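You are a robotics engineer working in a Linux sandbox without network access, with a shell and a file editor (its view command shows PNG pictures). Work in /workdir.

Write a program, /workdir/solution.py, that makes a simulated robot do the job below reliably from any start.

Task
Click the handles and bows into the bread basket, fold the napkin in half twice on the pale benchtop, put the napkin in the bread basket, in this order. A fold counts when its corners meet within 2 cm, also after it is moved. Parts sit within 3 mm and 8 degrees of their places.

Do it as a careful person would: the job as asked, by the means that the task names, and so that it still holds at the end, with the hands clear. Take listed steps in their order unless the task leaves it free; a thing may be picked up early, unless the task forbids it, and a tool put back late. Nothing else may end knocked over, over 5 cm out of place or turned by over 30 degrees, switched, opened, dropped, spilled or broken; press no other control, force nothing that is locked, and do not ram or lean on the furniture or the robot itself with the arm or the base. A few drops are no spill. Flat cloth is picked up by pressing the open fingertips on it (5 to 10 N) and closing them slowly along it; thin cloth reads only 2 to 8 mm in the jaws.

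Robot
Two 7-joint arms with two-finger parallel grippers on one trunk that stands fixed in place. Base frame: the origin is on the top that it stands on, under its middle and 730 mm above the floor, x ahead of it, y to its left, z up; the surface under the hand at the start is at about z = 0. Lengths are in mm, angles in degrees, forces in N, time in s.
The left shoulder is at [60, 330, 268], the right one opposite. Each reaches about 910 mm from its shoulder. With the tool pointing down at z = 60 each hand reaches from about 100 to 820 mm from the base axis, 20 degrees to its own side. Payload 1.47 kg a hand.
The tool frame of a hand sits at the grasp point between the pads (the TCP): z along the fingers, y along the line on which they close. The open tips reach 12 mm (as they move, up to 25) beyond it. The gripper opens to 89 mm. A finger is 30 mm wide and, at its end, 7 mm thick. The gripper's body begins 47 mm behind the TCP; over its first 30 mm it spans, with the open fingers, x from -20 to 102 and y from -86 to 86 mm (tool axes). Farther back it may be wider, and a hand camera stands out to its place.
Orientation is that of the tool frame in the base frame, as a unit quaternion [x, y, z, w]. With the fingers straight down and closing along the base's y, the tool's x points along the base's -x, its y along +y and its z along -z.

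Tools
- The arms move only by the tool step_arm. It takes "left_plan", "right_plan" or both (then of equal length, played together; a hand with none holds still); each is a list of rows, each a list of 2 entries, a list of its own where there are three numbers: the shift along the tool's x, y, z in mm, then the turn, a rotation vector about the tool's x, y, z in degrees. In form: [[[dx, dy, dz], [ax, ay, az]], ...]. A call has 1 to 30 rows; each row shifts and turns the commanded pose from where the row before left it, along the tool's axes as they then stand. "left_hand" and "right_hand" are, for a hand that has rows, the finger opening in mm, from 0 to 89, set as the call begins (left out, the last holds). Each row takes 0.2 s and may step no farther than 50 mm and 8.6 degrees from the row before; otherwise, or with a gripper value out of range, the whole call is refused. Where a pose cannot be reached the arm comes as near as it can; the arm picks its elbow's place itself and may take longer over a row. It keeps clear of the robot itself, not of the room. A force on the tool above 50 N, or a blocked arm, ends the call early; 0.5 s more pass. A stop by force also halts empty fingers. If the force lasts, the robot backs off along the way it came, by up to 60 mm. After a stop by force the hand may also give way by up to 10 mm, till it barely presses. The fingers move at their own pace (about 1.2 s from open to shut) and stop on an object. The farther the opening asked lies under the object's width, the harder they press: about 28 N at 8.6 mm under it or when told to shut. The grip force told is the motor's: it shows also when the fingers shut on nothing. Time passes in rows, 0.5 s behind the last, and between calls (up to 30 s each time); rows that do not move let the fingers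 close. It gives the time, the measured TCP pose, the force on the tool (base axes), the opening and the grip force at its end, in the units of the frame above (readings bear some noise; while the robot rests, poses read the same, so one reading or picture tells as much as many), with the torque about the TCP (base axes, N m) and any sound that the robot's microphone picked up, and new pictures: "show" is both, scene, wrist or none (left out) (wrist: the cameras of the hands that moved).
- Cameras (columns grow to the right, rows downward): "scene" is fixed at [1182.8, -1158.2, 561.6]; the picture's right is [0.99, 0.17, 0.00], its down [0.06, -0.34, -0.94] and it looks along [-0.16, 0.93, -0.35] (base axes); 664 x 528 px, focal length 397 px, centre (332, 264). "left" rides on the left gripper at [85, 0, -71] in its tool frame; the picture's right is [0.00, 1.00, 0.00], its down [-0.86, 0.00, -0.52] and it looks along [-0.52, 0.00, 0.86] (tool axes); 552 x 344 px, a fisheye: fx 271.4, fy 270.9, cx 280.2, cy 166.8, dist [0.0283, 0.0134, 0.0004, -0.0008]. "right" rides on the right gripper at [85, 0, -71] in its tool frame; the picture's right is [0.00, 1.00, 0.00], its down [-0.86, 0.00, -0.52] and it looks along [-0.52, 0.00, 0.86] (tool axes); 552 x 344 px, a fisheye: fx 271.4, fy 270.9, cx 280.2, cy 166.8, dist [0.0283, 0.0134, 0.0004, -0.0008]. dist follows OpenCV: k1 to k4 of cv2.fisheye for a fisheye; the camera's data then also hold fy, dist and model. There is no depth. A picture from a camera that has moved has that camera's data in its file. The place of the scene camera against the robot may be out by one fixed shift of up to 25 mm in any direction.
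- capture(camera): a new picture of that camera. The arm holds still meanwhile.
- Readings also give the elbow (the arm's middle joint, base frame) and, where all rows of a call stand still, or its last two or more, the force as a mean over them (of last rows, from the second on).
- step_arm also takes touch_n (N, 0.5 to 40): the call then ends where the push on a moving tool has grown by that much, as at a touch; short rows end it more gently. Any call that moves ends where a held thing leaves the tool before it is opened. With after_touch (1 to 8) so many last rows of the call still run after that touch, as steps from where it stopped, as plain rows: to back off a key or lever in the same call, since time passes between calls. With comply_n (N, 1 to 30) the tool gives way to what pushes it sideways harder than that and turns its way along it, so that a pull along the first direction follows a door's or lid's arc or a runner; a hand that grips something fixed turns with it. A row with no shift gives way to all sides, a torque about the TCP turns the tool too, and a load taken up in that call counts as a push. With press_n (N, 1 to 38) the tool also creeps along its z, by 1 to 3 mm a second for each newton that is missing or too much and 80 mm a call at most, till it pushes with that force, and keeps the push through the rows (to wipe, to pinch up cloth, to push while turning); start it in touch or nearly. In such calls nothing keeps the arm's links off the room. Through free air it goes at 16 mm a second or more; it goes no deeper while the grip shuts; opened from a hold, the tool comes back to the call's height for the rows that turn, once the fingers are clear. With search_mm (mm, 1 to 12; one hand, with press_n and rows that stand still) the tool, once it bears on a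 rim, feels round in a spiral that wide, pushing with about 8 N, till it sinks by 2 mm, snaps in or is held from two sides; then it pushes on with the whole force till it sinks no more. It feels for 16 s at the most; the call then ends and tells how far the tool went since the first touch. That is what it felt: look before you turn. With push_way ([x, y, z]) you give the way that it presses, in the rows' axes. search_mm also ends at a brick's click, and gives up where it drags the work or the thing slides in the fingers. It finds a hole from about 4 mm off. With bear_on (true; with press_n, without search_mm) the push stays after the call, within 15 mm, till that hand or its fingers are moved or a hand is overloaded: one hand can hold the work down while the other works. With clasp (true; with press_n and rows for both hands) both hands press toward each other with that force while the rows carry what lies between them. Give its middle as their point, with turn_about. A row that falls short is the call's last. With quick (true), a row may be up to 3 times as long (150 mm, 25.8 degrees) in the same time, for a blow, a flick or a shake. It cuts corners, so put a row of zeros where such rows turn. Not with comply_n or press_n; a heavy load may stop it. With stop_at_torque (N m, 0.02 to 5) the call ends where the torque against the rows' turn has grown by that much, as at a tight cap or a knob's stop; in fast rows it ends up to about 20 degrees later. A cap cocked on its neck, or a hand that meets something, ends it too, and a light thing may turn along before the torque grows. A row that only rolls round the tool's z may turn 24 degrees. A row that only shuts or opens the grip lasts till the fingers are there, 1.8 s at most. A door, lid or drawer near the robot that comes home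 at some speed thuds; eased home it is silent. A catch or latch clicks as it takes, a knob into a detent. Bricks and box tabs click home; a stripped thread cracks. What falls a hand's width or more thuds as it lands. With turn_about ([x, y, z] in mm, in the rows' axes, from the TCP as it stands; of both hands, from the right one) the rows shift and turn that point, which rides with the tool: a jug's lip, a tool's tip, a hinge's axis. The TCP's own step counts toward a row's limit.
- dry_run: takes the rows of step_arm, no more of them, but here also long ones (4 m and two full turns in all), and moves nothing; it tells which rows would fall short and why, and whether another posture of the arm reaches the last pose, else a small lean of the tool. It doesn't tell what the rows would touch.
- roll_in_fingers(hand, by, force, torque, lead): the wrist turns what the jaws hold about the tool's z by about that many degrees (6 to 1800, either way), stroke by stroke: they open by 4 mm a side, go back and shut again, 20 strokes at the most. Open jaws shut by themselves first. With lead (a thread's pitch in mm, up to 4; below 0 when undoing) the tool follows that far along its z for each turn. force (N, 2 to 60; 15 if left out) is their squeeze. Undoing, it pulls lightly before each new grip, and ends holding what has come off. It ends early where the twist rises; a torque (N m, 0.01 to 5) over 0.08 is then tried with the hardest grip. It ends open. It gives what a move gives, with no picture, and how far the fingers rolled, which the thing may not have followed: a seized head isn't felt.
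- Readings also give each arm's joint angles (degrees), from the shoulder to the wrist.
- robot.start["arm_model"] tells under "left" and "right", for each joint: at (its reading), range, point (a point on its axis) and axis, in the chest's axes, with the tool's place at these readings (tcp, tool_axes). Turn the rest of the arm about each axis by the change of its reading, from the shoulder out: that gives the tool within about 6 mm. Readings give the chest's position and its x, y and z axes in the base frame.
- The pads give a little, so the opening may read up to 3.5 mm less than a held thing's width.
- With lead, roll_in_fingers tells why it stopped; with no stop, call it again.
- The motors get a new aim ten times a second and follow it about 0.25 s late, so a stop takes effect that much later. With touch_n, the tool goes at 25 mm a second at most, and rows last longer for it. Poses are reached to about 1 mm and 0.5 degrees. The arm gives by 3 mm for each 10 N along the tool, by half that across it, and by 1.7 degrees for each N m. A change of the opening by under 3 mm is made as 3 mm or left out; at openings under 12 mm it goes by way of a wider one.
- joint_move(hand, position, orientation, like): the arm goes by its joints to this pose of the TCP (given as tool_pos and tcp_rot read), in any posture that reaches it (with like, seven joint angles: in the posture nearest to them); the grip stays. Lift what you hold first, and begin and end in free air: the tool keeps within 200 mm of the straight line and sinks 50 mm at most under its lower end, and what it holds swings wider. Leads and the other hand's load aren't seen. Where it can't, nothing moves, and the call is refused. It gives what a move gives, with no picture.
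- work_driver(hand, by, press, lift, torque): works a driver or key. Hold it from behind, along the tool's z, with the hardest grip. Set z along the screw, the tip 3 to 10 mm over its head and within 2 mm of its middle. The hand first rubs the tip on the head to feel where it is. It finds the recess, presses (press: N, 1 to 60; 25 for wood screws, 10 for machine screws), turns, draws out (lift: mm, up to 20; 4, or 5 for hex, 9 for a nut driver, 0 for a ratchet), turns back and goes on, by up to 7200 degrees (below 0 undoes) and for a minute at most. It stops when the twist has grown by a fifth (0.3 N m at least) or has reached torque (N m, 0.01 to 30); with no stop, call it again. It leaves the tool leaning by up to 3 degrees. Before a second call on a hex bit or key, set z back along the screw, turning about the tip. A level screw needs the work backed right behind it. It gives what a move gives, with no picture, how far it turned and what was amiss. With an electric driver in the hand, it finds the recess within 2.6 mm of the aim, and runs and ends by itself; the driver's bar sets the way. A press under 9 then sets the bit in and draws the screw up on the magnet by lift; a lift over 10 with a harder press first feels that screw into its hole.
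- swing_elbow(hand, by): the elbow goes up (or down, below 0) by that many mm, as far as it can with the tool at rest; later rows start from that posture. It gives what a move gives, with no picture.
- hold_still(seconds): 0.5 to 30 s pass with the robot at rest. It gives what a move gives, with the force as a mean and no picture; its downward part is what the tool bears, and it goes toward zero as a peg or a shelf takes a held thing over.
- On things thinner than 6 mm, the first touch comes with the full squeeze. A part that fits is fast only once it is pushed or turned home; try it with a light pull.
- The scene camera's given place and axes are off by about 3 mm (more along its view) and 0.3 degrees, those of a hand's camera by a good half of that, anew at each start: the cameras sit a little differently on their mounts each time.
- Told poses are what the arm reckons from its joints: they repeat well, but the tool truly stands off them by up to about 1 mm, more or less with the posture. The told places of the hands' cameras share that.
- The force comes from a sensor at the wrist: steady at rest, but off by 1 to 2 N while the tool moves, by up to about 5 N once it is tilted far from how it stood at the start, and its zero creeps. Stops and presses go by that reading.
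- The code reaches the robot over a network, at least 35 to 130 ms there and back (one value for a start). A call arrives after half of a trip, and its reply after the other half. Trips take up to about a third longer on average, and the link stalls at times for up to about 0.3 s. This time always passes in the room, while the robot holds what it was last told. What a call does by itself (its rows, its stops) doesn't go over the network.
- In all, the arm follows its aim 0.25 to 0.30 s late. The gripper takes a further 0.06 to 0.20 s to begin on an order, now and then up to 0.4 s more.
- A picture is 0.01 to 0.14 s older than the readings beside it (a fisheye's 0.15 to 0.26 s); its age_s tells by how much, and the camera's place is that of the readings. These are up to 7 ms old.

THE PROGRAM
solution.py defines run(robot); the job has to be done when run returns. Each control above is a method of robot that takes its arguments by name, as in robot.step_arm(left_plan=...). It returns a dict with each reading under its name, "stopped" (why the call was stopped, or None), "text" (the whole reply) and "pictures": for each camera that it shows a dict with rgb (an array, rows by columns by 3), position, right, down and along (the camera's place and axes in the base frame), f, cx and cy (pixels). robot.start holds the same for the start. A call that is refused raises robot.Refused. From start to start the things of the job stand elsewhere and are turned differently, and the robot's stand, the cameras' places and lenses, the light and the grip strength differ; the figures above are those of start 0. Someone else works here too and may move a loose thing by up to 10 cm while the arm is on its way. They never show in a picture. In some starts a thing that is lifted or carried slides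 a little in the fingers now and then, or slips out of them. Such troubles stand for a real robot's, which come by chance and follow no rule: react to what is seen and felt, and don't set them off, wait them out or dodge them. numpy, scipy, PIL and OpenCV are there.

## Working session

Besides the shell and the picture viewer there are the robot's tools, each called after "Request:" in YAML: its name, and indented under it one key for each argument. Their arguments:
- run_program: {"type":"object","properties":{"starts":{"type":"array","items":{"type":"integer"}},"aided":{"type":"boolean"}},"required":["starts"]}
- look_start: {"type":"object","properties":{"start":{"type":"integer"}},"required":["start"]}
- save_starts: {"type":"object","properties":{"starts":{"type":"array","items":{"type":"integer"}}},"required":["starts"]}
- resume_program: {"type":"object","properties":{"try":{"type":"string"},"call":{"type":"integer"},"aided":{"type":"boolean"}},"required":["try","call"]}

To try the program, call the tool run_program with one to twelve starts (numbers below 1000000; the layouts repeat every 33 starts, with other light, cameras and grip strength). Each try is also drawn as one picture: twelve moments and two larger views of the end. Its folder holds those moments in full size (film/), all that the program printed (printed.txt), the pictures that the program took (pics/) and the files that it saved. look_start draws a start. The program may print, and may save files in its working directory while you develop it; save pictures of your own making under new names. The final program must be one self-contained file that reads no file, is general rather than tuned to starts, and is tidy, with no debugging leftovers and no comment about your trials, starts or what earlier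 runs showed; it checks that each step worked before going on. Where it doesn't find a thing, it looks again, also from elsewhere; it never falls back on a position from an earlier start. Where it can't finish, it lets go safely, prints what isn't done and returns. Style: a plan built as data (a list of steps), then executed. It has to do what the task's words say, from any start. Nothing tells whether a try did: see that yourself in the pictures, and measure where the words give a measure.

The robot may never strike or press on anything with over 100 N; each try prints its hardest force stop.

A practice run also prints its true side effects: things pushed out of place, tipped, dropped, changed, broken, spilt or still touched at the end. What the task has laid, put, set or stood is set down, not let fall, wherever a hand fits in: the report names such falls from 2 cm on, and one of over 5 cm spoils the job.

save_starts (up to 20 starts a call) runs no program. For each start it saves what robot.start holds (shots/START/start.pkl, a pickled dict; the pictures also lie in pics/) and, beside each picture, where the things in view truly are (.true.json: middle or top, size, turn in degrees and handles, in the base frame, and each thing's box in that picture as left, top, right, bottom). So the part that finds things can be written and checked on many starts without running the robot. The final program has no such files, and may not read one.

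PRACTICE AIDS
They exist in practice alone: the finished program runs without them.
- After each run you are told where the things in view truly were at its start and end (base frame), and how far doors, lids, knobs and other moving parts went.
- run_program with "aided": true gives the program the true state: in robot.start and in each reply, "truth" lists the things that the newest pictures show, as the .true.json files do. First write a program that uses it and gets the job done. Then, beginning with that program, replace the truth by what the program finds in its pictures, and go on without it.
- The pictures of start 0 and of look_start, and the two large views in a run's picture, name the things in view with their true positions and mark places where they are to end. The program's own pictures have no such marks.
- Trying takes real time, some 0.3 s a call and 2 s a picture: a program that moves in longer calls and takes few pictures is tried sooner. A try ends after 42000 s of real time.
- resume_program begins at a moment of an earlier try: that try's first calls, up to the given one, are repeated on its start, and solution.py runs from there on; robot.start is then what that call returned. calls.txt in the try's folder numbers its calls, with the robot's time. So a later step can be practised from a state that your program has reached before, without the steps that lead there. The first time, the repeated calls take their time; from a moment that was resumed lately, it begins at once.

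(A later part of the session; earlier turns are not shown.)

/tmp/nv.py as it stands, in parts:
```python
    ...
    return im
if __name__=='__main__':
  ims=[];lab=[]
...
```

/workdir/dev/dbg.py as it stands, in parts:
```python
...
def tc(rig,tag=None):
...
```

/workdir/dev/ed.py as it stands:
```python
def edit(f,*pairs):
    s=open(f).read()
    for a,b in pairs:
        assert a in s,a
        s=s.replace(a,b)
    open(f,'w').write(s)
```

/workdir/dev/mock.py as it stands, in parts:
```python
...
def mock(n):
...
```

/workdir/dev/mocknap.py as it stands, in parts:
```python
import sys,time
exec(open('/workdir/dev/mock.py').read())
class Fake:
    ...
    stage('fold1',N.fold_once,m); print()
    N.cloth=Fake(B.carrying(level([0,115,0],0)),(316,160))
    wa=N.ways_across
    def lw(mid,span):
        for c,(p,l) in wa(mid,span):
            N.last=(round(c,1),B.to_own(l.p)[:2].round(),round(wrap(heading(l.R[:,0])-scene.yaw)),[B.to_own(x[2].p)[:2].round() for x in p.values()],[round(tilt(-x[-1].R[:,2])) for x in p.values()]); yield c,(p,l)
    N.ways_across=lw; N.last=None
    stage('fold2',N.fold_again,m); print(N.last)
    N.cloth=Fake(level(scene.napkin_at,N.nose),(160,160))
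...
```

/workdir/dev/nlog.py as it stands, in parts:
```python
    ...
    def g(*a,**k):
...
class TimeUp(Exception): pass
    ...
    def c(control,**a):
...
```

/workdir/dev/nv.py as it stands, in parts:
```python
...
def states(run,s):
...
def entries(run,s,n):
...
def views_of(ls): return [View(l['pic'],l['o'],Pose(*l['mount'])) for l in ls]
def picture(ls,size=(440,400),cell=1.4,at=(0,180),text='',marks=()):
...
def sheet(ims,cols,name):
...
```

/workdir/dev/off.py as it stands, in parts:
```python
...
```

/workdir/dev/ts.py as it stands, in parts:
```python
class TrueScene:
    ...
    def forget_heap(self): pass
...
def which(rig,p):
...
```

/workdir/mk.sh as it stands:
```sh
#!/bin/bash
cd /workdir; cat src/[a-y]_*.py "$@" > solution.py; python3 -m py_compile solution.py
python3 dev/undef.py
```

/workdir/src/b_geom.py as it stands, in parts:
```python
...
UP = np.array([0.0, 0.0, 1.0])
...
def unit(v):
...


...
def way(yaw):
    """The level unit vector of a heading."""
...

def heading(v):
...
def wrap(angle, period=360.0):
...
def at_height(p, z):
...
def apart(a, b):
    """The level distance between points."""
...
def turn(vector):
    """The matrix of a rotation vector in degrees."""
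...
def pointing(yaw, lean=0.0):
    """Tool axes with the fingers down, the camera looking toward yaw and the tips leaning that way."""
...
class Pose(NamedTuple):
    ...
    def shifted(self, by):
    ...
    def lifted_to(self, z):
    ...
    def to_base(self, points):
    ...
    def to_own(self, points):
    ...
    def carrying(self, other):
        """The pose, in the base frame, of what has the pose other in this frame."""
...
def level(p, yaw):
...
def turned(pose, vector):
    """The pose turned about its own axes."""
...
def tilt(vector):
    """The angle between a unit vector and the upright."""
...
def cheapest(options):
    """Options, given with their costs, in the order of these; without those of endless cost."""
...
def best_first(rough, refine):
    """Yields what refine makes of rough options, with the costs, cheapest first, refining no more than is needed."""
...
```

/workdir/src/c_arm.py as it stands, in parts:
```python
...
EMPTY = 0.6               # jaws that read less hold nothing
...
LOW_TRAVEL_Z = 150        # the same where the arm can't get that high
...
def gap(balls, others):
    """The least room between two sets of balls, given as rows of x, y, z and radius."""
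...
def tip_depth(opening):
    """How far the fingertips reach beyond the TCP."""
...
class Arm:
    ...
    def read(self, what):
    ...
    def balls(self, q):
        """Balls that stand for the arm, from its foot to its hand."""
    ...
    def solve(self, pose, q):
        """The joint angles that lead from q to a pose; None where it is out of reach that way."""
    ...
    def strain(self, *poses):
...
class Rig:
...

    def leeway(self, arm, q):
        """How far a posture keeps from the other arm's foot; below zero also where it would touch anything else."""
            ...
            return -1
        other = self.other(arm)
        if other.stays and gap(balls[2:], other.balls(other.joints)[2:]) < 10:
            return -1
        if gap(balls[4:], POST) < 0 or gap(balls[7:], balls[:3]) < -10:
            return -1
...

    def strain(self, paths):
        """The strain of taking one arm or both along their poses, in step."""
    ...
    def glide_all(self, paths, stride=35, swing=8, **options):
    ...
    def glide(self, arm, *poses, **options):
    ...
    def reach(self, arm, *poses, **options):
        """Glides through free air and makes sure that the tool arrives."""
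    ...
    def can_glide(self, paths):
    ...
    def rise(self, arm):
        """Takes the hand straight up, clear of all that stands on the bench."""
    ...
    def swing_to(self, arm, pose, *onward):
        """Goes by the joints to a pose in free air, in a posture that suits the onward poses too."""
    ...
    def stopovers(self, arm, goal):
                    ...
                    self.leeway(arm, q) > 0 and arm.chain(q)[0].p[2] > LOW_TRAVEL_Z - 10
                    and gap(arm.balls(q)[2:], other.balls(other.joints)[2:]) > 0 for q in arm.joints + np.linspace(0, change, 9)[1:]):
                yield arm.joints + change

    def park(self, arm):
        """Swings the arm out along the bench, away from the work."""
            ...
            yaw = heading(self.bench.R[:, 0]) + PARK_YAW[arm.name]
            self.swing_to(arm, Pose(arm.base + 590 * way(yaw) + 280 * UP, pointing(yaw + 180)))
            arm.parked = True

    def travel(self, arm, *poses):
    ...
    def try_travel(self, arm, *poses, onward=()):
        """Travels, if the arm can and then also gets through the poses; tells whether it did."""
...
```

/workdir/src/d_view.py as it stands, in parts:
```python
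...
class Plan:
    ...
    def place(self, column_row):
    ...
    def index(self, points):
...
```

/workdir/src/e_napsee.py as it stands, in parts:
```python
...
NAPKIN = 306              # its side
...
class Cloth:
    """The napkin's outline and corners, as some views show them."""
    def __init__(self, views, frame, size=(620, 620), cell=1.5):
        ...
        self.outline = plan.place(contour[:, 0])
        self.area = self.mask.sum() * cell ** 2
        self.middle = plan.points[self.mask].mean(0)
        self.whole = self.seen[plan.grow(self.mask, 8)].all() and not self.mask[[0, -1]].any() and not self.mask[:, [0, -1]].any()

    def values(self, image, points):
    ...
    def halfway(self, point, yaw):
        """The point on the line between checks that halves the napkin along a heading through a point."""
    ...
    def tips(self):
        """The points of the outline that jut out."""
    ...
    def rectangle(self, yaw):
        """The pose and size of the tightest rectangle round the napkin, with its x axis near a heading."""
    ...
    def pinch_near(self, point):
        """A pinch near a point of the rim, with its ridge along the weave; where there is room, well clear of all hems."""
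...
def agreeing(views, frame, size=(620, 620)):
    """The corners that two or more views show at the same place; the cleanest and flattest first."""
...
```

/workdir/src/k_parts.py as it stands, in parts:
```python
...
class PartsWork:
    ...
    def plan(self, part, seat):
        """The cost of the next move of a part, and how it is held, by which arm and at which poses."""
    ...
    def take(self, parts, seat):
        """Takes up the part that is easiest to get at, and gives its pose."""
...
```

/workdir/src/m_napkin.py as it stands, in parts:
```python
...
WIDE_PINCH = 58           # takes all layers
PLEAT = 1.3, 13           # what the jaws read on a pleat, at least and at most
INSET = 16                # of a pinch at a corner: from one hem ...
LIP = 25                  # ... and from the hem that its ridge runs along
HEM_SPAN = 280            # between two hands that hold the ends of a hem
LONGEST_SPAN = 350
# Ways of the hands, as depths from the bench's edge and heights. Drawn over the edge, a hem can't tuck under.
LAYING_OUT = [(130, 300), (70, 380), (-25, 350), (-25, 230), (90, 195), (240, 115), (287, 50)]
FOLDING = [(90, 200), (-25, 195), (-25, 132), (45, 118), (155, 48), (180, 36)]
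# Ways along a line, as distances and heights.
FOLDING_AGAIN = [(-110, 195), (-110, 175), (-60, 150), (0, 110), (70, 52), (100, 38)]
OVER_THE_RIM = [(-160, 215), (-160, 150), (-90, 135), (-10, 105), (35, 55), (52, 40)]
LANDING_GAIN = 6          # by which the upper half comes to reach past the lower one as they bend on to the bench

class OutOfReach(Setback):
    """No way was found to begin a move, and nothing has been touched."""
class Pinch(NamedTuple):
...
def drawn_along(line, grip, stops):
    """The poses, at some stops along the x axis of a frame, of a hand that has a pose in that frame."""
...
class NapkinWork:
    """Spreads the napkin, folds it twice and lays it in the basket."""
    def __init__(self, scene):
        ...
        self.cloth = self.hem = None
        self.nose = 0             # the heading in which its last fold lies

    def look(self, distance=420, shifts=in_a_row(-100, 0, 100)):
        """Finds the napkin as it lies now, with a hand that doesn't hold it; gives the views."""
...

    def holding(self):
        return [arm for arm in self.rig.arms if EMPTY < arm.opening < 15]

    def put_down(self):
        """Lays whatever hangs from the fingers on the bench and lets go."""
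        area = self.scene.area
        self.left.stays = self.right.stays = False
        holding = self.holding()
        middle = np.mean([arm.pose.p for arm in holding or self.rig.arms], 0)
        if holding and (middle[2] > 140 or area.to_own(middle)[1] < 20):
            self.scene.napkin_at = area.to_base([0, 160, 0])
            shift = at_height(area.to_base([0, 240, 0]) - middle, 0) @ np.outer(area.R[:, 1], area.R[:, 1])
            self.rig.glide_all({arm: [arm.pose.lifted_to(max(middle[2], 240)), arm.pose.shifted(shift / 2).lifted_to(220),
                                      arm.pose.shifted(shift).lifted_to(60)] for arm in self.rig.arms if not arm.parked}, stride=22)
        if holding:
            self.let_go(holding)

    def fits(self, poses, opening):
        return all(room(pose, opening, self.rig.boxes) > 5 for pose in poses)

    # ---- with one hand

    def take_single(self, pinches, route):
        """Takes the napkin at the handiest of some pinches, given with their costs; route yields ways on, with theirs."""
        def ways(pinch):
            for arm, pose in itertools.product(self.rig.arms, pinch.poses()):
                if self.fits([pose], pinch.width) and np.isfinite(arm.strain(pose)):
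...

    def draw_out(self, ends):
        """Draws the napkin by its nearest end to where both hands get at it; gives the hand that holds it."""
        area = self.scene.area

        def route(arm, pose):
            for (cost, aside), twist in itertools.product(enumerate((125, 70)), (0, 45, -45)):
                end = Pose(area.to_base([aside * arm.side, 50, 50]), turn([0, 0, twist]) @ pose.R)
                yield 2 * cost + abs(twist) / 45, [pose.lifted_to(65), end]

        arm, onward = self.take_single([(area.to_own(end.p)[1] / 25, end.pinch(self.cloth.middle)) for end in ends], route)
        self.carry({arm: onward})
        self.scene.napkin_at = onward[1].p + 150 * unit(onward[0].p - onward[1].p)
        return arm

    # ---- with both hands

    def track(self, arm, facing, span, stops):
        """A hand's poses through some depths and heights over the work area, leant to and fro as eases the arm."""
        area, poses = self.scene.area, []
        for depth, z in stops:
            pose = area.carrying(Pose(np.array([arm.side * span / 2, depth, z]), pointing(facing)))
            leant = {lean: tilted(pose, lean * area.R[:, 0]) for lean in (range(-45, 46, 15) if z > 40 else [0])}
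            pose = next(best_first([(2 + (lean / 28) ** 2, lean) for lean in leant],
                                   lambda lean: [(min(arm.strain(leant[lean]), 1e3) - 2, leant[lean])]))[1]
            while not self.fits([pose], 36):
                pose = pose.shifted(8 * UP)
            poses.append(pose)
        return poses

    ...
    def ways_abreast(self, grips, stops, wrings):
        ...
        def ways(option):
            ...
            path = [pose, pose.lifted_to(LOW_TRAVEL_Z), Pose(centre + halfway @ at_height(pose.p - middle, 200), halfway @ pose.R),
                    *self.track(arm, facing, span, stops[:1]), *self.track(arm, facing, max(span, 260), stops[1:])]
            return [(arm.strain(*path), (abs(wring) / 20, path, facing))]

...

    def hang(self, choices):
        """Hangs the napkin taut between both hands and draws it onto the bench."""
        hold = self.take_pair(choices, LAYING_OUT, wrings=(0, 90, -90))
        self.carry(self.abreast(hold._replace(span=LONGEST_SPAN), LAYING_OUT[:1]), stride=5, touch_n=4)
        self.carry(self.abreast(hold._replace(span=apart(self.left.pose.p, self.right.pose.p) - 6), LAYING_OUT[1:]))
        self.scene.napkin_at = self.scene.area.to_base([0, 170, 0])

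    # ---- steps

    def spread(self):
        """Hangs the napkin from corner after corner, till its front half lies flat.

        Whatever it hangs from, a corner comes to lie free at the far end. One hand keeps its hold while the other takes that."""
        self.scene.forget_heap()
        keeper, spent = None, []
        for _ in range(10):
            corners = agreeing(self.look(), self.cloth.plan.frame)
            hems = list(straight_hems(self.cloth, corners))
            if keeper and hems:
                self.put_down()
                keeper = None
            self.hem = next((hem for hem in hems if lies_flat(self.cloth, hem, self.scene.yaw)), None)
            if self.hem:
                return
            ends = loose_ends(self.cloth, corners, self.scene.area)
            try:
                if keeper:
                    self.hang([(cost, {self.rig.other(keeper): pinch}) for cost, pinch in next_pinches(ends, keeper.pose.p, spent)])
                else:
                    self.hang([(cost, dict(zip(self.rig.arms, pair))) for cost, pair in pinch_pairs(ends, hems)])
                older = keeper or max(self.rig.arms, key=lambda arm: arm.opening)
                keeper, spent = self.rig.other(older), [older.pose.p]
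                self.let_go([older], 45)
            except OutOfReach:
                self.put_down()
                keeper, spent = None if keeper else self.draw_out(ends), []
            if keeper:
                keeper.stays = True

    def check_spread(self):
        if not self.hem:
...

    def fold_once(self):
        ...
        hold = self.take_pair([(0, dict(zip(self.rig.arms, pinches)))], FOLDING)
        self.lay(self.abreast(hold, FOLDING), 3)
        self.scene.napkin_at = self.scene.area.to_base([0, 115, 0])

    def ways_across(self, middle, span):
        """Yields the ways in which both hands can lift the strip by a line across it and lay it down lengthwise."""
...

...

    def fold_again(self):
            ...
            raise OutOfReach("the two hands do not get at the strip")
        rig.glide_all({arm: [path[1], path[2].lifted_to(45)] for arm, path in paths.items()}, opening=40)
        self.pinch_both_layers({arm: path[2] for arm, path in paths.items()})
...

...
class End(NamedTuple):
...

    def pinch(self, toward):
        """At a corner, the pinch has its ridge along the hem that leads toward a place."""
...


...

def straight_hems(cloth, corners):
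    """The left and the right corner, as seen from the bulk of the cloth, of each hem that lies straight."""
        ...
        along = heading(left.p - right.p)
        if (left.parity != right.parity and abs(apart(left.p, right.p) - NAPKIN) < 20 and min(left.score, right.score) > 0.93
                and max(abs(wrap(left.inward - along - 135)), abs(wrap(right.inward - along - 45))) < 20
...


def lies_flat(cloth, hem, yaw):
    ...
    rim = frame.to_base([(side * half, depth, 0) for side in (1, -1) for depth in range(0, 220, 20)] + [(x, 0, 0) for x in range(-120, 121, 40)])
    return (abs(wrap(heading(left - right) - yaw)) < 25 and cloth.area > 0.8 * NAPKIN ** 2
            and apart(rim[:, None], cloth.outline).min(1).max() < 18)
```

View /workdir/runs/116_start129/film.png

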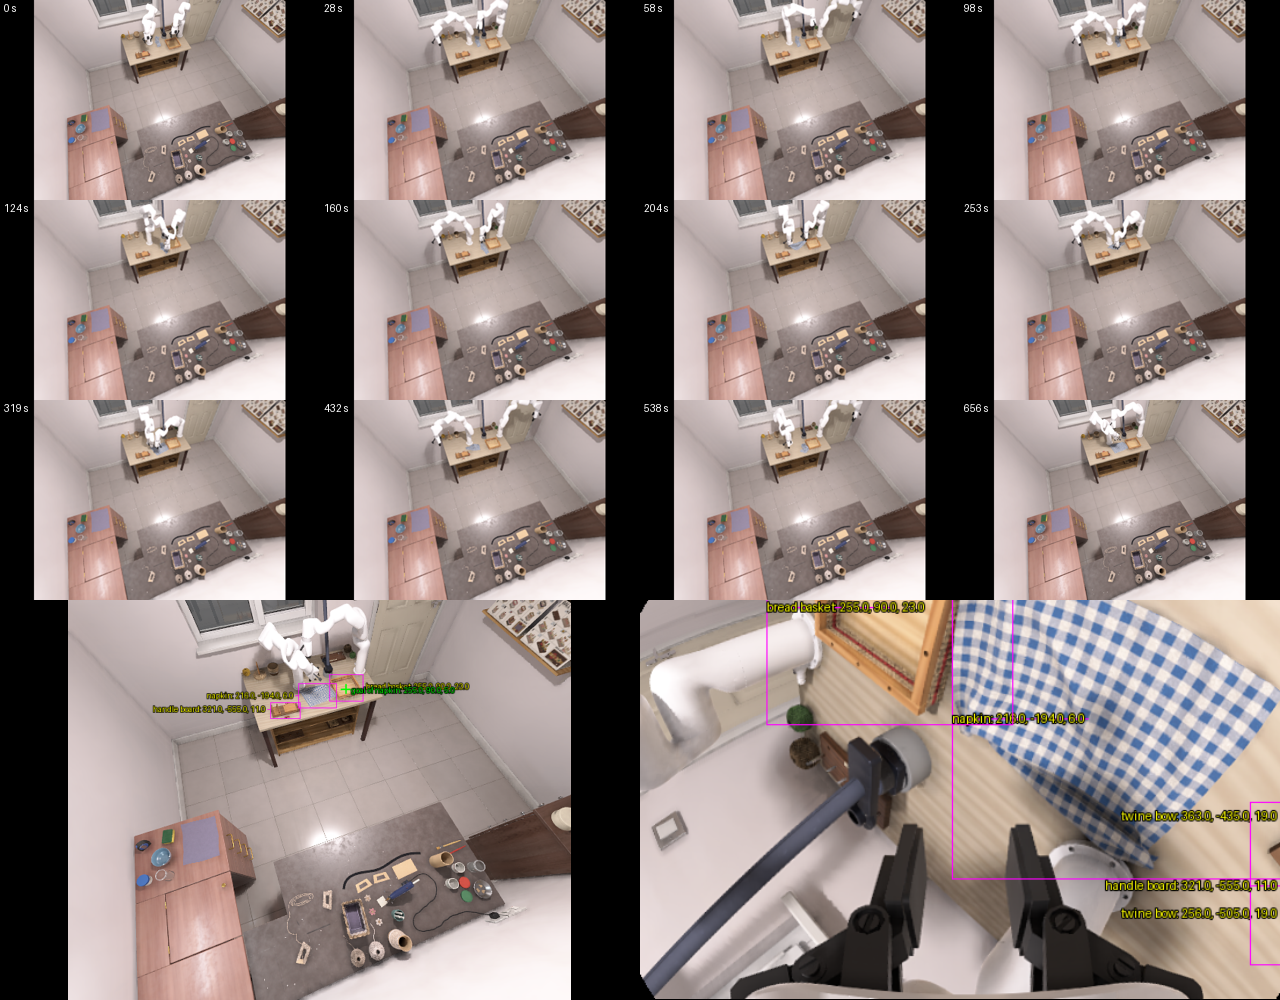

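```bash
cd /workdir && ls runs | grep 117_; for s in $(ls runs | grep 117_ | sed 's/117_start//'); do if [ $((s%33)) = 14 -o $((s%33)) = 30 ]; then echo == $s; cut -c1-260 runs/117_start$s/log.txt; fi; done
```

```text
117_start103
117_start113
117_start117
117_start119
== 113
118 y0 c4.5 front=r line[53,118]-180 [119, 8, 9, 9, 22, 22, 18, 12, 7, 6] left hand would fall short: row 2 (row 2: the arm would meet the other arm; short by 21.0 mm and 0.0 degrees; another posture of the arm reaches the last pose)
118 y0 c5.2 front=r line[8,118]-180 [119, 8, 9, 9, 18, 18, 14, 9, 5, 5] left hand would fall short: row 2 (row 2: the arm would meet the other arm; short by 21.0 mm and 0.0 degrees; another posture of the arm reaches the last pose)
118 y0 c7.3 front=r line[8,118]155 [119, 8, 9, 9, 27, 27, 27, 23, 16, 13] left hand would fall short: row 2, 8, 9, 10 (row 2: the arm would meet the other arm; short by 21.0 mm and 0.0 degrees; another posture of the arm reaches the last pose)
118 y0 c7.3 front=r line[53,118]155 [119, 8, 9, 9, 27, 27, 27, 27, 22, 19] left hand would fall short: row 2, 9, 10 (row 2: the arm would meet the other arm; short by 21.0 mm and 0.0 degrees; another posture of the arm reaches the last pose)
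118 y-30 c4.9 front=r line[8,118]150 [157, 28, 27, 27, 27, 27, 27, 27, 19, 16] left hand would fall short: row 2, 4, 5, 8, 9, 10 (row 2: the arm would meet the other arm; short by 4.0 mm and 0.0 degrees; another posture of the arm reaches the last pose)
118 y-30 c5.0 front=r line[47,96]150 [157, 28, 27, 27, 27, 27, 27, 27, 25, 21] left hand would fall short: row 2, 4, 9, 10 (row 2: the arm would meet the other arm; short by 4.0 mm and 0.0 degrees; another posture of the arm reaches the last pose)
118 y-30 c6.8 front=r line[47,96]175 [157, 28, 27, 27, 24, 24, 19, 14, 9, 7] left hand would fall short: row 2, 4, 5 (row 2: the arm would meet the other arm; short by 4.0 mm and 0.0 degrees; another posture of the arm reaches the last pose)
118 y-30 c7.0 front=r line[47,96]-55 [157, 27, 27, 26, 27, 27, 27, 27, 27, 28] left hand would fall short: row 2 (row 2: the arm would meet the other arm; short by 6.0 mm and 0.0 degrees; another posture of the arm reaches the last pose)
118 y-30 c10.3 front=l line[47,96]175 [157, 15, 15, 15, 24, 25, 27, 27, 27, 27] OK
170 y0 c15.7 front=r line[53,170]155 [98, 10, 11, 10, 27, 27, 27, 27, 23, 19] left hand would fall short: row 2, 8, 9, 10 (row 2: the arm would meet the other arm; short by 31.0 mm and 0.0 degrees; another posture of the arm reaches the last pose)
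170 y0 c19.3 front=r line[53,170]-180 [98, 10, 11, 10, 25, 26, 20, 14, 8, 3] left hand would fall short: row 2 (row 2: the arm would meet the other arm; short by 31.0 mm and 0.0 degrees; another posture of the arm reaches the last pose)
170 y0 c22.7 front=r line[8,170]155 [98, 10, 11, 10, 27, 27, 27, 25, 16, 2] left hand would fall short: row 2, 7, 8, 9, 10 (row 2: the arm would meet the other arm; short by 31.0 mm and 0.0 degrees; another posture of the arm reaches the last pose)
cpu 3
```

```bash
cd /workdir && cp src/m_napkin.py dev/old_napkin6.py && cat > /tmp/e1.py <<'EOF'
exec(open('/workdir/dev/ed.py').read())
s=open('src/m_napkin.py').read()
def between(a,b):
    i=s.index(a); return s[i:s.index(b,i)]
edit('src/m_napkin.py',
("PLEAT = 1.3, 13 ","PLEAT = 1.4, 13 "),
("LONGEST_SPAN = 350\n","LONGEST_SPAN = 350\nOPEN, BUNDLED = 0.68, 0.4      # shares of its area that the napkin covers: at least, when it lies open, and at most, as a bundle\n"),
("FOLDING = [(90, 200), (-25, 195), (-25, 132), (45, 118), (155, 48), (180, 36)]",
 "DANGLING = [(130, 370), (60, 370), (150, 220), (240, 115), (300, 50)]\nFOLDING = [(90, 200), (-25, 195), (-25, 132), (45, 118), (140, 52), (160, 36)]"),
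("LANDING_GAIN = 6 ","LANDING_GAIN = 3 "),
("        self.nose = 0             # the heading in which its last fold lies\n",
 "        self.folded, self.nose = False, 0      # the nose is the heading in which its last fold lies\n"
 "        self.hangs, self.spent = 0, []         # how often it has hung from both hands in vain, and where the last hand let go\n"),
(between("    def holding(self):","    def fits("),'''    def put_down(self):
        """Gets the empty hands out of the way, lays whatever hangs from the fingers on the bench and lets go."""
        rig, area = self.rig, self.scene.area
        for arm in rig.arms:
            arm.stays = EMPTY < arm.opening < 15
        for arm in rig.arms:
            with contextlib.suppress(Setback):
                rig.park(arm)
        holding = [arm for arm in rig.arms if arm.stays]
        if holding:
            aside, depth, z = area.to_own(np.mean([arm.pose.p for arm in holding], 0))
            if z > 140 or depth < 20:
                self.scene.napkin_at = area.to_base([0, 160, 0])
                shift = area.R @ [np.clip(aside, -90, 90) - aside, 240 - depth, 0]
                rig.glide_all({arm: [arm.pose.lifted_to(max(z, 240)), arm.pose.shifted(shift / 2).lifted_to(220)] for arm in holding}, stride=22)
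                rig.glide_all({arm: [self.clear(arm.pose.shifted(shift / 2).lifted_to(60))] for arm in holding}, stride=5, touch_n=12)
            self.let_go(holding)

    def clear(self, pose):
        """The pose, raised till the hand touches nothing that stands on the bench."""
        return pose if self.fits([pose], 36) else self.clear(pose.shifted(8 * UP))

'''),
(between("    def draw_out(self, ends):","    # ---- with both hands"),'''    def draw_out(self, ends):
        """Draws the napkin by its nearest end to where both hands get at it, and holds on."""
        area = self.scene.area

        def route(arm, pose):
            for (cost, aside), twist in itertools.product(enumerate((125, 70)), (0, 45, -45)):
                end = Pose(area.to_base([aside * arm.side, 50, 50]), turn([0, 0, twist]) @ pose.R)
                yield 2 * cost + abs(twist) / 45, [pose.lifted_to(65), end]

        arm, onward = self.take_single([(area.to_own(end.p)[1] / 25, end.pinch(self.cloth.middle)) for end in ends], route)
        self.carry({arm: onward})
        self.scene.napkin_at = onward[1].p + 150 * unit(onward[0].p - onward[1].p)
        arm.stays, self.spent = True, []

    def dangle(self, ends):
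        """Hangs the napkin from its top layer alone, so that folds and tangles fall out, and lays it down as a plain bundle."""
        def route(arm, pose):
            facing = heading(-pose.R[:, 0]) - self.scene.yaw
            for span, twist in itertools.product((40, 160), (0, 90, -90)):
                yield span / 100 + abs(twist) / 45, [pose.lifted_to(250), *self.track(arm, facing + twist, span, DANGLING)]

        arm, onward = self.take_single([(end.doubt, end.pinch(self.cloth.middle, deeper=25)) for end in ends], route)
        self.folded, self.hangs, self.scene.napkin_at = False, 0, self.scene.area.to_base([0, 170, 0])
        self.lay({arm: onward}, 3)

'''),
('''            while not self.fits([pose], 36):
                pose = pose.shifted(8 * UP)
            poses.append(pose)
''','''            poses.append(self.clear(pose))
'''),
("*self.track(arm, facing, span, stops[:1]),","*self.track(arm, facing, span - abs(wring) / 6, stops[:1]),"),
(between("    def hang(self, choices):","    def check_spread"),'''    def hang(self, choices):
        """Hangs the napkin taut between both hands and draws it onto the bench."""
        hold = self.take_pair(choices, LAYING_OUT, wrings=(0, 90, -90))
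        self.hangs, self.scene.napkin_at = self.hangs + 1, self.scene.area.to_base([0, 170, 0])
        self.carry(self.abreast(hold._replace(span=LONGEST_SPAN), LAYING_OUT[:1]), stride=5, touch_n=4)
        self.carry(self.abreast(hold._replace(span=apart(self.left.pose.p, self.right.pose.p) - 6), LAYING_OUT[1:]))

    def hang_by_hem(self, hems):
        ends = [[End(corner.p, 0, corner) for corner in hem] for hem in hems]
        self.hang([(0, {self.left: a.pinch(b.p), self.right: b.pinch(a.p)}) for pair in ends for a, b in (pair, pair[::-1])])
        self.let_go(self.rig.arms, 45)

    def hang_by_pair(self, pairs):
        """The hand with the thinner pleat holds on."""
        self.hang([(cost, dict(zip(self.rig.arms, pair))) for cost, pair in pairs])
        self.hand_over(max(self.rig.arms, key=lambda arm: arm.opening))

    def hang_on(self, keeper, pinches):
        self.hang([(cost, {self.rig.other(keeper): pinch}) for cost, pinch in pinches])
        self.hand_over(keeper)

    def hand_over(self, giver):
        self.spent = [giver.pose.p]
        self.let_go([giver], 45)
        self.rig.other(giver).stays = True

    # ---- steps

    def next_moves(self, corners, hems, drawn):
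        """The moves that may open the napkin further as it lies, the best first, each with its arguments."""
        cloth, keeper = self.cloth, next((arm for arm in self.rig.arms if arm.stays), None)
        is_open = cloth.cover > OPEN
        self.hangs *= not is_open
        stuck = self.hangs >= (1 if cloth.cover < BUNDLED else 3)
        ends = loose_ends(cloth, corners, self.scene.area)
        if keeper:
            pinches = [] if is_open or stuck else next_pinches(ends, keeper.pose.p, self.spent)
            return [(self.hang_on, keeper, pinches), (self.put_down,)]
        if self.folded and not is_open:
            return [(self.dangle, [End(cloth.middle, 0, None, cloth.pinch_near(cloth.middle)), *ends])]
        neighbours, others = pinch_pairs(ends, is_open)
        moves = [(self.dangle, ends)] if stuck else [(self.hang_by_hem, hems)] * is_open
        return moves + [(self.hang_by_pair, neighbours + others * drawn), (self.draw_out, ends), (self.hang_by_pair, others)]

    def spread(self):
        """Hangs the napkin from corner after corner, till it has hung from a straight hem and shows the opposite one straight."""
        self.scene.forget_heap()
        made = [None]
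        for _ in range(12):
            corners = agreeing(self.look(), self.cloth.plan.frame)
            hems = list(straight_hems(self.cloth, corners))
            self.hem = next((hem for hem in hems if made[-1] == self.hang_by_hem and lies_flat(self.cloth, hem, self.scene.yaw)), None)
            if self.hem:
                return
            for move, *arguments in self.next_moves(corners, hems, self.draw_out in made[-2:]):
                with contextlib.suppress(OutOfReach):
                    move(*arguments)
                    made.append(move)
                    break

'''),
('''        self.lay(self.abreast(hold, FOLDING), 3)
        self.scene.napkin_at = self.scene.area.to_base([0, 115, 0])
''','''        self.folded, self.scene.napkin_at = True, self.scene.area.to_base([0, 95, 0])
        self.lay(self.abreast(hold, FOLDING), 3)
'''),
(between("    def ways_across(","        rig.glide_all({arm: [path[1], path[2]"),'''    def ways_across(self, middle, span, front):
        """The ways in which both hands, one in front, can lift the strip by a line across it and lay it down lengthwise."""
        def ways(option):
            about, twist, shift = option
            ahead = turned(middle, [0, 0, about])
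            paths, line = {}, ahead.carrying(level([shift, 0, 0], twist))
            for arm in self.rig.arms:
                side = 1 if (arm is front) == (about > 0) else -1
                grip = Pose(np.array([-LANDING_GAIN / 2, side * span / 2, tip_depth(40)]), pointing(-90 * side))
                pose = ahead.carrying(grip)
                paths[arm] = [pose.shifted(100 * arm.side * middle.R[:, 0] + 20 * pose.R[:, 0]).lifted_to(LOW_TRAVEL_Z),
                              pose.lifted_to(85), pose, pose.lifted_to(195), *drawn_along(line, grip, FOLDING_AGAIN)]
            return [(self.rig.strain(paths), (paths, line))] if all(self.fits(path, 36) for path in paths.values()) else []

        options = itertools.product((0, 180), (0, 25, -25), (0, 45, -45))
        return list(itertools.islice(best_first([(abs(option[1]) / 20 + abs(option[2]) / 50, option) for option in options], ways), 6))

    def stand_across(self, middle, span):
        """Brings both hands to either side of a line across the strip; gives a way on that the robot can take."""
        rig = self.rig
        ways = {front: self.ways_across(middle, span, front) for front in rig.arms}
        for _, front in cheapest((found[0][0], front) for front, found in ways.items() if found):
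            paths, back = ways[front][0][1][0], rig.other(front)
            with contextlib.suppress(Setback):
                if rig.try_travel(front, paths[front][0], onward=paths[front]):
                    rig.reach(front, paths[front][0])
                    rig.swing_to(back, *paths[back])
                    for _, (paths, line) in ways[front]:
                        if rig.can_glide(paths):
                            return paths, line
        raise OutOfReach("the two hands do not get at the strip")

    def fold_again(self):
        """The same across the middle of the strip."""
        rig = self.rig
        strip, size = self.cloth.rectangle(self.scene.yaw)
        hems, crease = (self.cloth.halfway(strip.to_base([0, side * (size[1] / 2 - 25), 0]), heading(strip.R[:, 0])) for side in (-1, 1))
        middle = level(at_height((hems + crease) / 2, 0), heading(crease - hems) - 90)
        paths, line = self.stand_across(middle, size[1] - 23)
'''),
(between("    def pinch(self, toward):","def straight_hems"),'''    def pinch(self, toward, deeper=0):
        """At a corner, the pinch has its ridge along the hem that leads toward a place."""
        if self.corner is None:
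            return self.tip_pinch
        side = 1 if wrap(heading(toward - self.p) - self.corner.inward) > 0 else -1
        along, inward = self.corner.inward + 45 * side, self.corner.inward - 45 * side
        return Pinch(self.p + (INSET + deeper) * way(along) + (LIP + deeper) * way(inward), along)


def loose_ends(cloth, corners, area):
    ends = [End(corner.p, 100 * max(0, 0.975 - corner.score), corner) for corner in corners[:4]]
    ends += [End(p, 9, None, cloth.pinch_near(p)) for p in cloth.tips() if all(apart(p, end.p) > 50 for end in ends)]
    return [end for end in ends if area.to_own(end.pinch(cloth.middle).p)[1] > 15]


def pinch_pairs(ends, is_open):
    """Pairs of pinches with their costs: those at what seem to be neighbouring corners, and the others.

    A bundle has opposite corners at its two ends, and their neighbours along its sides."""
    neighbours, others = [], []
    for a, b in itertools.permutations(ends, 2):
        alike = a.corner and b.corner and a.corner.parity == b.corner.parity
        least, most = (190, 335) if is_open else (110, 255)
        if apart(a.p, b.p) > least:
            (others if alike or apart(a.p, b.p) > most else neighbours).append((a.doubt + b.doubt, (a.pinch(b.p), b.pinch(a.p))))
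    return neighbours, [(cost + 15, pair) for cost, pair in others]


def next_pinches(ends, held, spent):
    """Pinches, with their costs, for a hand to join the one that holds on.

    After a hang, a corner lies free at the far end; a bundle that has been drawn out has them along its sides."""
    def cost(end):
        far = min(apart(end.p, p) for p in [held] + spent)
        if spent:
            return end.doubt + max(0, HEM_SPAN - far) / 15 if far > 80 and apart(end.p, held) > 160 else np.inf
        return end.doubt if 110 < far < 235 else np.inf

    return [(cost(end), end.pinch(held)) for end in ends]


'''),
("abs(apart(left.p, right.p) - NAPKIN) < 20 and","-11 < apart(left.p, right.p) - NAPKIN < 20 and"),
("cloth.area > 0.8 * NAPKIN ** 2","cloth.cover > 0.8"),
)
edit('src/e_napsee.py',("        self.area = self.mask.sum() * cell ** 2\n","        self.area = self.mask.sum() * cell ** 2\n        self.cover = self.area / NAPKIN ** 2\n"))
edit('src/c_arm.py',
('''        other = self.other(arm)
        if min(gap(arm.balls(step)[2:], other.balls(other.joints)[2:]) for step in np.linspace(arm.joints, q, 12)[1:]) < -10:
            return False
''','''        if min(self.apart(arm, step) for step in np.linspace(arm.joints, q, 12)[1:]) < min(-10, self.apart(arm, arm.joints)):
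            return False
'''),
('''        other = self.other(arm)
        for joints, share in''','''        least = min(0, self.apart(arm, arm.joints))
        for joints, share in'''),
('''                    and gap(arm.balls(q)[2:], other.balls(other.joints)[2:]) > 0 for q in''','''                    and self.apart(arm, q) > least for q in'''),
('''        other = self.other(arm)
        if other.stays and gap(balls[2:], other.balls(other.joints)[2:]) < 10:
''','''        other = self.other(arm)
        if other.stays and self.apart(arm, q) < 10:
'''),
('''    def leeway(self, arm, q):''','''    def apart(self, arm, q):
        """How far a posture keeps from the other arm as that stands."""
        other = self.other(arm)
        return gap(arm.balls(q)[2:], other.balls(other.joints)[2:])

    def leeway(self, arm, q):'''),
('''            self.swing_to(arm, Pose(arm.base + 590 * way(yaw) + 280 * UP, pointing(yaw + 180)))
            arm.parked = True
''','''            pose = Pose(arm.base + 590 * way(yaw) + 280 * UP, pointing(yaw + 180))
            try:
                self.swing_to(arm, pose)
            except Setback:
                self.draw_apart()
                self.swing_to(arm, pose)
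            arm.parked = True

    def draw_apart(self):
        """Glides each free hand a little way up and off the other arm."""
        for arm in self.arms:
            poses = [arm.pose.shifted(130 * way(yaw) + 50 * UP) for yaw in range(0, 360, 45)]
            ends = [(pose, arm.solve(pose, arm.joints)) for pose in poses if not arm.stays and not arm.parked]
            for _, pose in cheapest((-self.apart(arm, q), pose) for pose, q in ends if q is not None and self.leeway(arm, q) > 0)[:1]:
                self.rise(arm)
                self.glide(arm, pose.lifted_to(max(pose.p[2], arm.pose.p[2])))
'''))
EOF
python3 /tmp/e1.py && grep -n "holding()" src/*.py; ./mk.sh
```

```text
checked
```

```bash
cd /workdir && sed -i 's/self\.apart(/self.clearance(/g; s/def apart(self, arm, q)/def clearance(self, arm, q)/' src/c_arm.py && sed -i 's/pose.lifted_to(250), \*self.track/pose.lifted_to(300), *self.track/' src/m_napkin.py && cat > dev/mockspread.py <<'EOF'
import sys,time
exec(open('/workdir/dev/mock.py').read()); exec(open('/workdir/dev/nv.py').read().split('\n',1)[1])
def I(v): return str(np.round(v).astype(int).tolist()).replace(' ','')
def one(run,s,k=0,folded=False,hangs=0):
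    m,rig,scene=mock(s%33); N=NapkinWork(scene); N.folded,N.hangs=folded,hangs
    ls=entries(run,s,states(run,s)[k][1]); rig.bench=scene.area=Pose(*ls[0]['bench']); rig.truth=ls[-1]['truth']; c=tc(rig)
    vs=views_of(ls); N.cloth=Cloth(vs,level(c.mean(0)*[1,1,0],scene.yaw)); cs=agreeing(vs,N.cloth.plan.frame); hems=list(straight_hems(N.cloth,cs))
    out=[]; g=N.pinch
    N.pinch=lambda arm,pose,w:(out.append(arm.name[0]+' '+which(rig,pose.p)),g(arm,pose,w))
    t=time.process_time()
    for move,*a in N.next_moves(cs,hems,False):
        try: move(*a); out.append(move.__name__); break
        except OutOfReach: out.append('no '+move.__name__)
        except Setback as e: out.append(str(e)); break
    print(s,k,'cover %.2f'%N.cloth.cover,[(which(rig,c.p),int(c.parity),round(float(c.score),2)) for c in cs],len(hems),out,'cpu %.1f'%(time.process_time()-t))
if __name__=='__main__':
    for s in (99,101,103,104,106,113,117,118,119,129,142,149): one(116,s)
EOF
python3 dev/mockspread.py
```

```text
Traceback (most recent call last):
  File "/workdir/dev/mockspread.py", line 17, in <module>
    for s in (99,101,103,104,106,113,117,118,119,129,142,149): one(116,s)
                                                               ~~~^^^^^^^
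  File "/workdir/dev/mockspread.py", line 11, in one
    for move,*a in N.next_moves(cs,hems,False):
                   ~~~~~~~~~~~~^^^^^^^^^^^^^^^
  File "<string>", line 1961, in next_moves
TypeError: can't multiply sequence by non-int of type 'numpy.bool'
```

```bash
cd /workdir && python3 - <<'EOF'
exec(open('/workdir/dev/ed.py').read())
edit('dev/mocknap.py',("[0,115,0]","[8,98,0]"),('''    wa=N.ways_across
    def lw(mid,span):
        for c,(p,l) in wa(mid,span):
            N.last=(round(c,1),B.to_own(l.p)[:2].round(),round(wrap(heading(l.R[:,0])-scene.yaw)),[B.to_own(x[2].p)[:2].round() for x in p.values()],[round(tilt(-x[-1].R[:,2])) for x in p.values()]); yield c,(p,l)
    N.ways_across=lw; N.last=None
''','''    wa=N.ways_across; N.last=[]
    def lw(mid,span,front):
        r=wa(mid,span,front); N.last.append((front.name,[(round(float(c),1),int(B.to_own(l.p)[0]),round(wrap(heading(l.R[:,0])-scene.yaw))) for c,(p,l) in r[:4]])); return r
    N.ways_across=lw
'''))
EOF
python3 dev/mocknap.py 0 4 14 17 18 20
```

```text
layout 0
  fold1    ok cpu 0.2 sim 37
  fold2    ok cpu 0.7 sim 37[('left', [(3.7, 8, 0), (4.5, 8, -155), (4.7, 8, 25), (5.4, -36, -155)]), ('right', [])]
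  basket   ok cpu 0.1 sim 28['right'] [48. 98.  0.]
layout 4
  fold1    ok cpu 0.2 sim 37
  fold2    ok cpu 0.6 sim 37[('left', [(4.3, 52, -180), (8.1, 7, 155)]), ('right', [(2.5, 7, -180), (3.2, 52, -180), (3.4, 7, 0), (3.6, -37, -180)])]
  basket   ok cpu 0.1 sim 30['right'] [-32.  98.   0.]
layout 14
  fold1    ok cpu 0.3 sim 37
  fold2    ok cpu 0.7 sim 37[('left', [(8.1, 52, -180), (9.4, 52, -155)]), ('right', [(3.5, 7, -180), (4.2, 52, -180), (6.0, 7, 155), (7.0, 52, 155)])]
  basket   ok cpu 0.1 sim 31['right'] [-32.  98.   0.]
layout 17
  fold1    ok cpu 0.2 sim 37
  fold2    ok cpu 1.0 sim 37[('left', [(3.9, -37, 0), (5.6, 7, 25), (5.9, 7, -155), (6.7, -37, 25)]), ('right', [])]
  basket   ok cpu 0.1 sim 29['left'] [ 3. 98.  0.]
layout 18
  fold1    ok cpu 0.2 sim 37
  fold2    ok cpu 0.7 sim 37[('left', [(5.6, 52, -180), (8.0, 52, 155)]), ('right', [(2.8, 7, -180), (3.4, 52, -180), (4.2, -37, -180), (5.0, 7, 155)])]
  basket   ok cpu 0.1 sim 31['right'] [-32.  98.   0.]
layout 20
  fold1    ok cpu 0.2 sim 37
  fold2    ok cpu 0.8 sim 37[('left', [(3.0, 8, 0), (3.5, 8, -180), (3.9, 53, -180), (5.2, 8, 25)]), ('right', [(2.3, 8, -180), (2.6, 8, 0), (3.1, 53, -180), (3.6, -37, 0)])]
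  basket   ok cpu 0.1 sim 30['right'] [-32.  98.   0.]
```

```bash
cd /workdir && python3 - <<'EOF'
exec(open('/workdir/dev/ed.py').read())
edit('src/m_napkin.py',('''        ways = {front: self.ways_across(middle, span, front) for front in rig.arms}
        for _, front in cheapest((found[0][0], front) for front, found in ways.items() if found):
            paths, back = ways[front][0][1][0], rig.other(front)
            with contextlib.suppress(Setback):
                if rig.try_travel(front, paths[front][0], onward=paths[front]):
                    rig.reach(front, paths[front][0])
                    rig.swing_to(back, *paths[back])
                    for _, (paths, line) in ways[front]:
                        if rig.can_glide(paths):
                            return paths, line
''','''        for front, back in itertools.permutations(rig.arms):
            ways = self.ways_across(middle, span, front)
            first = ways[0][0] if ways else None
            with contextlib.suppress(Setback):
                if first and rig.try_travel(front, first[front][0], onward=first[front]):
                    rig.reach(front, first[front][0])
                    rig.swing_to(back, *first[back])
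                    for paths, line in ways:
                        if rig.can_glide(paths):
                            return paths, line
'''),
('''        options = itertools.product((0, 180), (0, 25, -25), (0, 45, -45))
        return list(itertools.islice(best_first([(abs(option[1]) / 20 + abs(option[2]) / 50, option) for option in options], ways), 6))
''','''        options = [(abs(twist) / 20 + abs(shift) / 50, (about, twist, shift))
                   for about, twist, shift in itertools.product((0, 180), (0, 25, -25), (0, 45, -45))]
        return [found for _, found in itertools.islice(best_first(options, ways), 6)]
'''),
('''        is_open = cloth.cover > OPEN
        self.hangs *= not is_open
''','''        is_open = cloth.cover > OPEN
        if is_open:
            self.folded, self.hangs = False, 0
'''),
("if self.folded and not is_open:","if self.folded:"),
('''        moves = [(self.dangle, ends)] if stuck else [(self.hang_by_hem, hems)] * is_open
        return moves + [(self.hang_by_pair, neighbours + others * drawn), (self.draw_out, ends), (self.hang_by_pair, others)]
''','''        return [(self.hang_by_hem, hems if is_open else []), (self.dangle, ends if stuck else []),
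                (self.hang_by_pair, neighbours + others if drawn else neighbours), (self.draw_out, ends), (self.hang_by_pair, others)]
'''))
edit('dev/mocknap.py',("N.last.append((front.name,[(round(float(c),1),int(B.to_own(l.p)[0]),round(wrap(heading(l.R[:,0])-scene.yaw))) for c,(p,l) in r[:4]]))","N.last.append((front.name,[(int(B.to_own(l.p)[0]),round(wrap(heading(l.R[:,0])-scene.yaw))) for p,l in r[:4]]))"))
EOF
python3 dev/mockspread.py; python3 dev/mocknap.py 14
```

```text
99 0 cover 0.30 [('c2:2', 0, 0.99), ('c0:3', 0, 0.95), ('c3:21', 0, 0.91)] 0 ['no hang_by_hem', 'no dangle', 'l c1:35', 'r c3:9', 'hang_by_pair'] cpu 0.5
101 0 cover 0.31 [('c3:0', 1, 0.99), ('c2:1', 0, 0.99), ('c0:1', 0, 0.93)] 0 ['no hang_by_hem', 'no dangle', 'l c0:30', 'r c3:30', 'hang_by_pair'] cpu 1.8
103 0 cover 0.26 [('c2:2', 0, 0.99), ('c2:113', 0, 0.94), ('c0:1', 0, 0.89), ('c0:61', 0, 0.82)] 0 ['no hang_by_hem', 'no dangle', 'no hang_by_pair', 'l c0:50', 'draw_out'] cpu 0.2
104 0 cover 0.28 [('c2:1', 0, 0.99), ('c3:3', 1, 0.94), ('c0:1', 0, 0.9), ('c0:67', 1, 0.89)] 0 ['no hang_by_hem', 'no dangle', 'no hang_by_pair', 'l c0:51', 'draw_out'] cpu 2.1
106 0 cover 0.27 [('c3:3', 1, 0.98), ('c2:1', 0, 0.94), ('c0:1', 0, 0.9)] 0 ['no hang_by_hem', 'no dangle', 'l c0:29', 'r c3:27', 'hang_by_pair'] cpu 1.6
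113 0 cover 0.31 [('c2:1', 0, 0.98), ('c3:3', 1, 0.97), ('c0:3', 0, 0.92), ('c0:68', 0, 0.87)] 0 ['no hang_by_hem', 'no dangle', 'no hang_by_pair', 'l c0:51', 'draw_out'] cpu 0.8
117 0 cover 0.28 [('c2:3', 0, 0.98), ('c0:4', 0, 0.88)] 0 ['no hang_by_hem', 'no dangle', 'no hang_by_pair', 'l c1:37', 'draw_out'] cpu 0.4
118 0 cover 0.29 [('c2:1', 0, 0.99), ('c0:3', 0, 0.92), ('c3:1', 1, 0.86)] 0 ['no hang_by_hem', 'no dangle', 'l c0:30', 'r c3:29', 'hang_by_pair'] cpu 1.8
119 0 cover 0.31 [('c3:4', 1, 0.99), ('c0:2', 0, 0.95)] 0 ['no hang_by_hem', 'no dangle', 'l c3:26', 'r c0:28', 'hang_by_pair'] cpu 1.0
129 0 cover 0.28 [('c2:1', 0, 0.99), ('c0:2', 0, 0.9), ('c3:3', 1, 0.89)] 0 ['no hang_by_hem', 'no dangle', 'no hang_by_pair', 'l c1:39', 'draw_out'] cpu 1.3
142 0 cover 0.28 [('c2:2', 0, 0.98), ('c3:3', 1, 0.96), ('c0:2', 0, 0.86)] 0 ['no hang_by_hem', 'no dangle', 'l c0:30', 'r c3:27', 'hang_by_pair'] cpu 1.7
149 0 cover 0.32 [('c2:2', 0, 0.99), ('c3:2', 1, 0.93), ('c0:3', 0, 0.89)] 0 ['no hang_by_hem', 'no dangle', 'l c0:31', 'r c3:27', 'hang_by_pair'] cpu 2.7
layout 14
  fold1    ok cpu 0.3 sim 37
  fold2    ok cpu 0.4 sim 37[('left', [(52, -180), (52, -155)])]
  basket   ok cpu 0.1 sim 30['right'] [13. 98.  0.]
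```

```bash
cd /workdir && cat > /tmp/v1.py <<'EOF'
src=open('/workdir/dev/mockspread.py').read().split("if __name__")[0]; exec(src)
ims=[]
for s,k in ((103,0),(104,0),(113,0),(117,0),(129,0),(99,0),(104,1),(113,1),(117,1),(129,1),(149,1),(118,0)):
    m,rig,scene=mock(s%33); ls=entries(116,s,states(116,s)[k][1]); rig.bench=B=Pose(*ls[0]['bench']); rig.truth=ls[-1]['truth']; c=tc(rig)
    vs=views_of(ls); cl=Cloth(vs,level(c.mean(0)*[1,1,0],scene.yaw)); cs=agreeing(vs,cl.plan.frame); ends=loose_ends(cl,cs,B)
    print(s,k,[(which(rig,e.p),round(e.doubt),which(rig,e.pinch(cl.middle).p),round(wrap(e.pinch(cl.middle).ridge-scene.yaw,180))) for e in ends])
    ims.append(picture(ls,(330,400),1.3,B.to_own(c.mean(0))[:2]+[10,20],f'{s} {k}',[e.pinch(cl.middle).p for e in ends]))
sheet(ims,6,'starts')
EOF
python3 /tmp/v1.py
```

```text
103 0 [('c2:2', 0, 'c2:31', 57), ('c2:113', 3, 'c2:86', 82), ('c0:1', 8, 'c0:29', -79), ('c0:61', 15, 'c0:50', 59), ('c2:68', 9, 'c2:70', -64)]
104 0 [('c2:1', 0, 'c2:30', 65), ('c3:3', 4, 'c3:26', -26), ('c0:1', 8, 'c0:29', 66), ('c0:67', 9, 'c0:51', 43), ('c2:68', 9, 'c2:67', 31)]
113 0 [('c2:1', 0, 'c2:29', 49), ('c3:3', 1, 'c3:28', -29), ('c0:3', 5, 'c0:31', -66), ('c0:68', 10, 'c0:51', 86), ('c2:113', 9, 'c2:94', 5)]
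117 0 [('c2:3', 0, 'c2:32', 81), ('c0:4', 10, 'c0:26', 85), ('c0:57', 9, 'c1:37', -53)]
129 0 [('c2:1', 0, 'c2:29', 65), ('c0:2', 8, 'c0:32', -82), ('c3:3', 9, 'c3:27', 53), ('c2:69', 9, 'c2:68', 36), ('c0:67', 9, 'c1:39', -48)]
99 0 [('c2:2', 0, 'c2:32', 65), ('c0:3', 3, 'c0:28', 82), ('c3:21', 7, 'c3:9', -69), ('c0:66', 9, 'c1:35', 29)]
104 1 [('c3:3', 0, 'c3:27', 77), ('c2:58', 7, 'c2:51', 71), ('c1:34', 9, 'c3:54', 42), ('c2:7', 9, 'c2:62', -22)]
113 1 [('c2:2', 0, 'c2:29', 65), ('c3:5', 0, 'c3:26', -13), ('c1:10', 10, 'c1:27', 61), ('c2:94', 9, 'c2:83', 24)]
117 1 [('c2:5', 0, 'c2:35', -70), ('c3:5', 4, 'c3:26', -5), ('c2:103', 5, 'c2:85', -74), ('c0:10', 9, 'c1:23', 66)]
129 1 [('c2:0', 0, 'c2:30', -75), ('c3:1', 0, 'c3:28', 69), ('c2:64', 7, 'c2:50', 83), ('c1:3', 9, 'c1:31', 55)]
149 1 [('c3:4', 0, 'c3:26', 21), ('c2:6', 0, 'c2:30', 78), ('c1:114', 9, 'c2:94', -66), ('c3:56', 9, 'c2:96', -78)]
118 0 [('c2:1', 0, 'c2:29', 81), ('c0:3', 5, 'c0:30', -60), ('c3:1', 12, 'c3:29', -13), ('c2:55', 9, 'c2:64', 61)]
```

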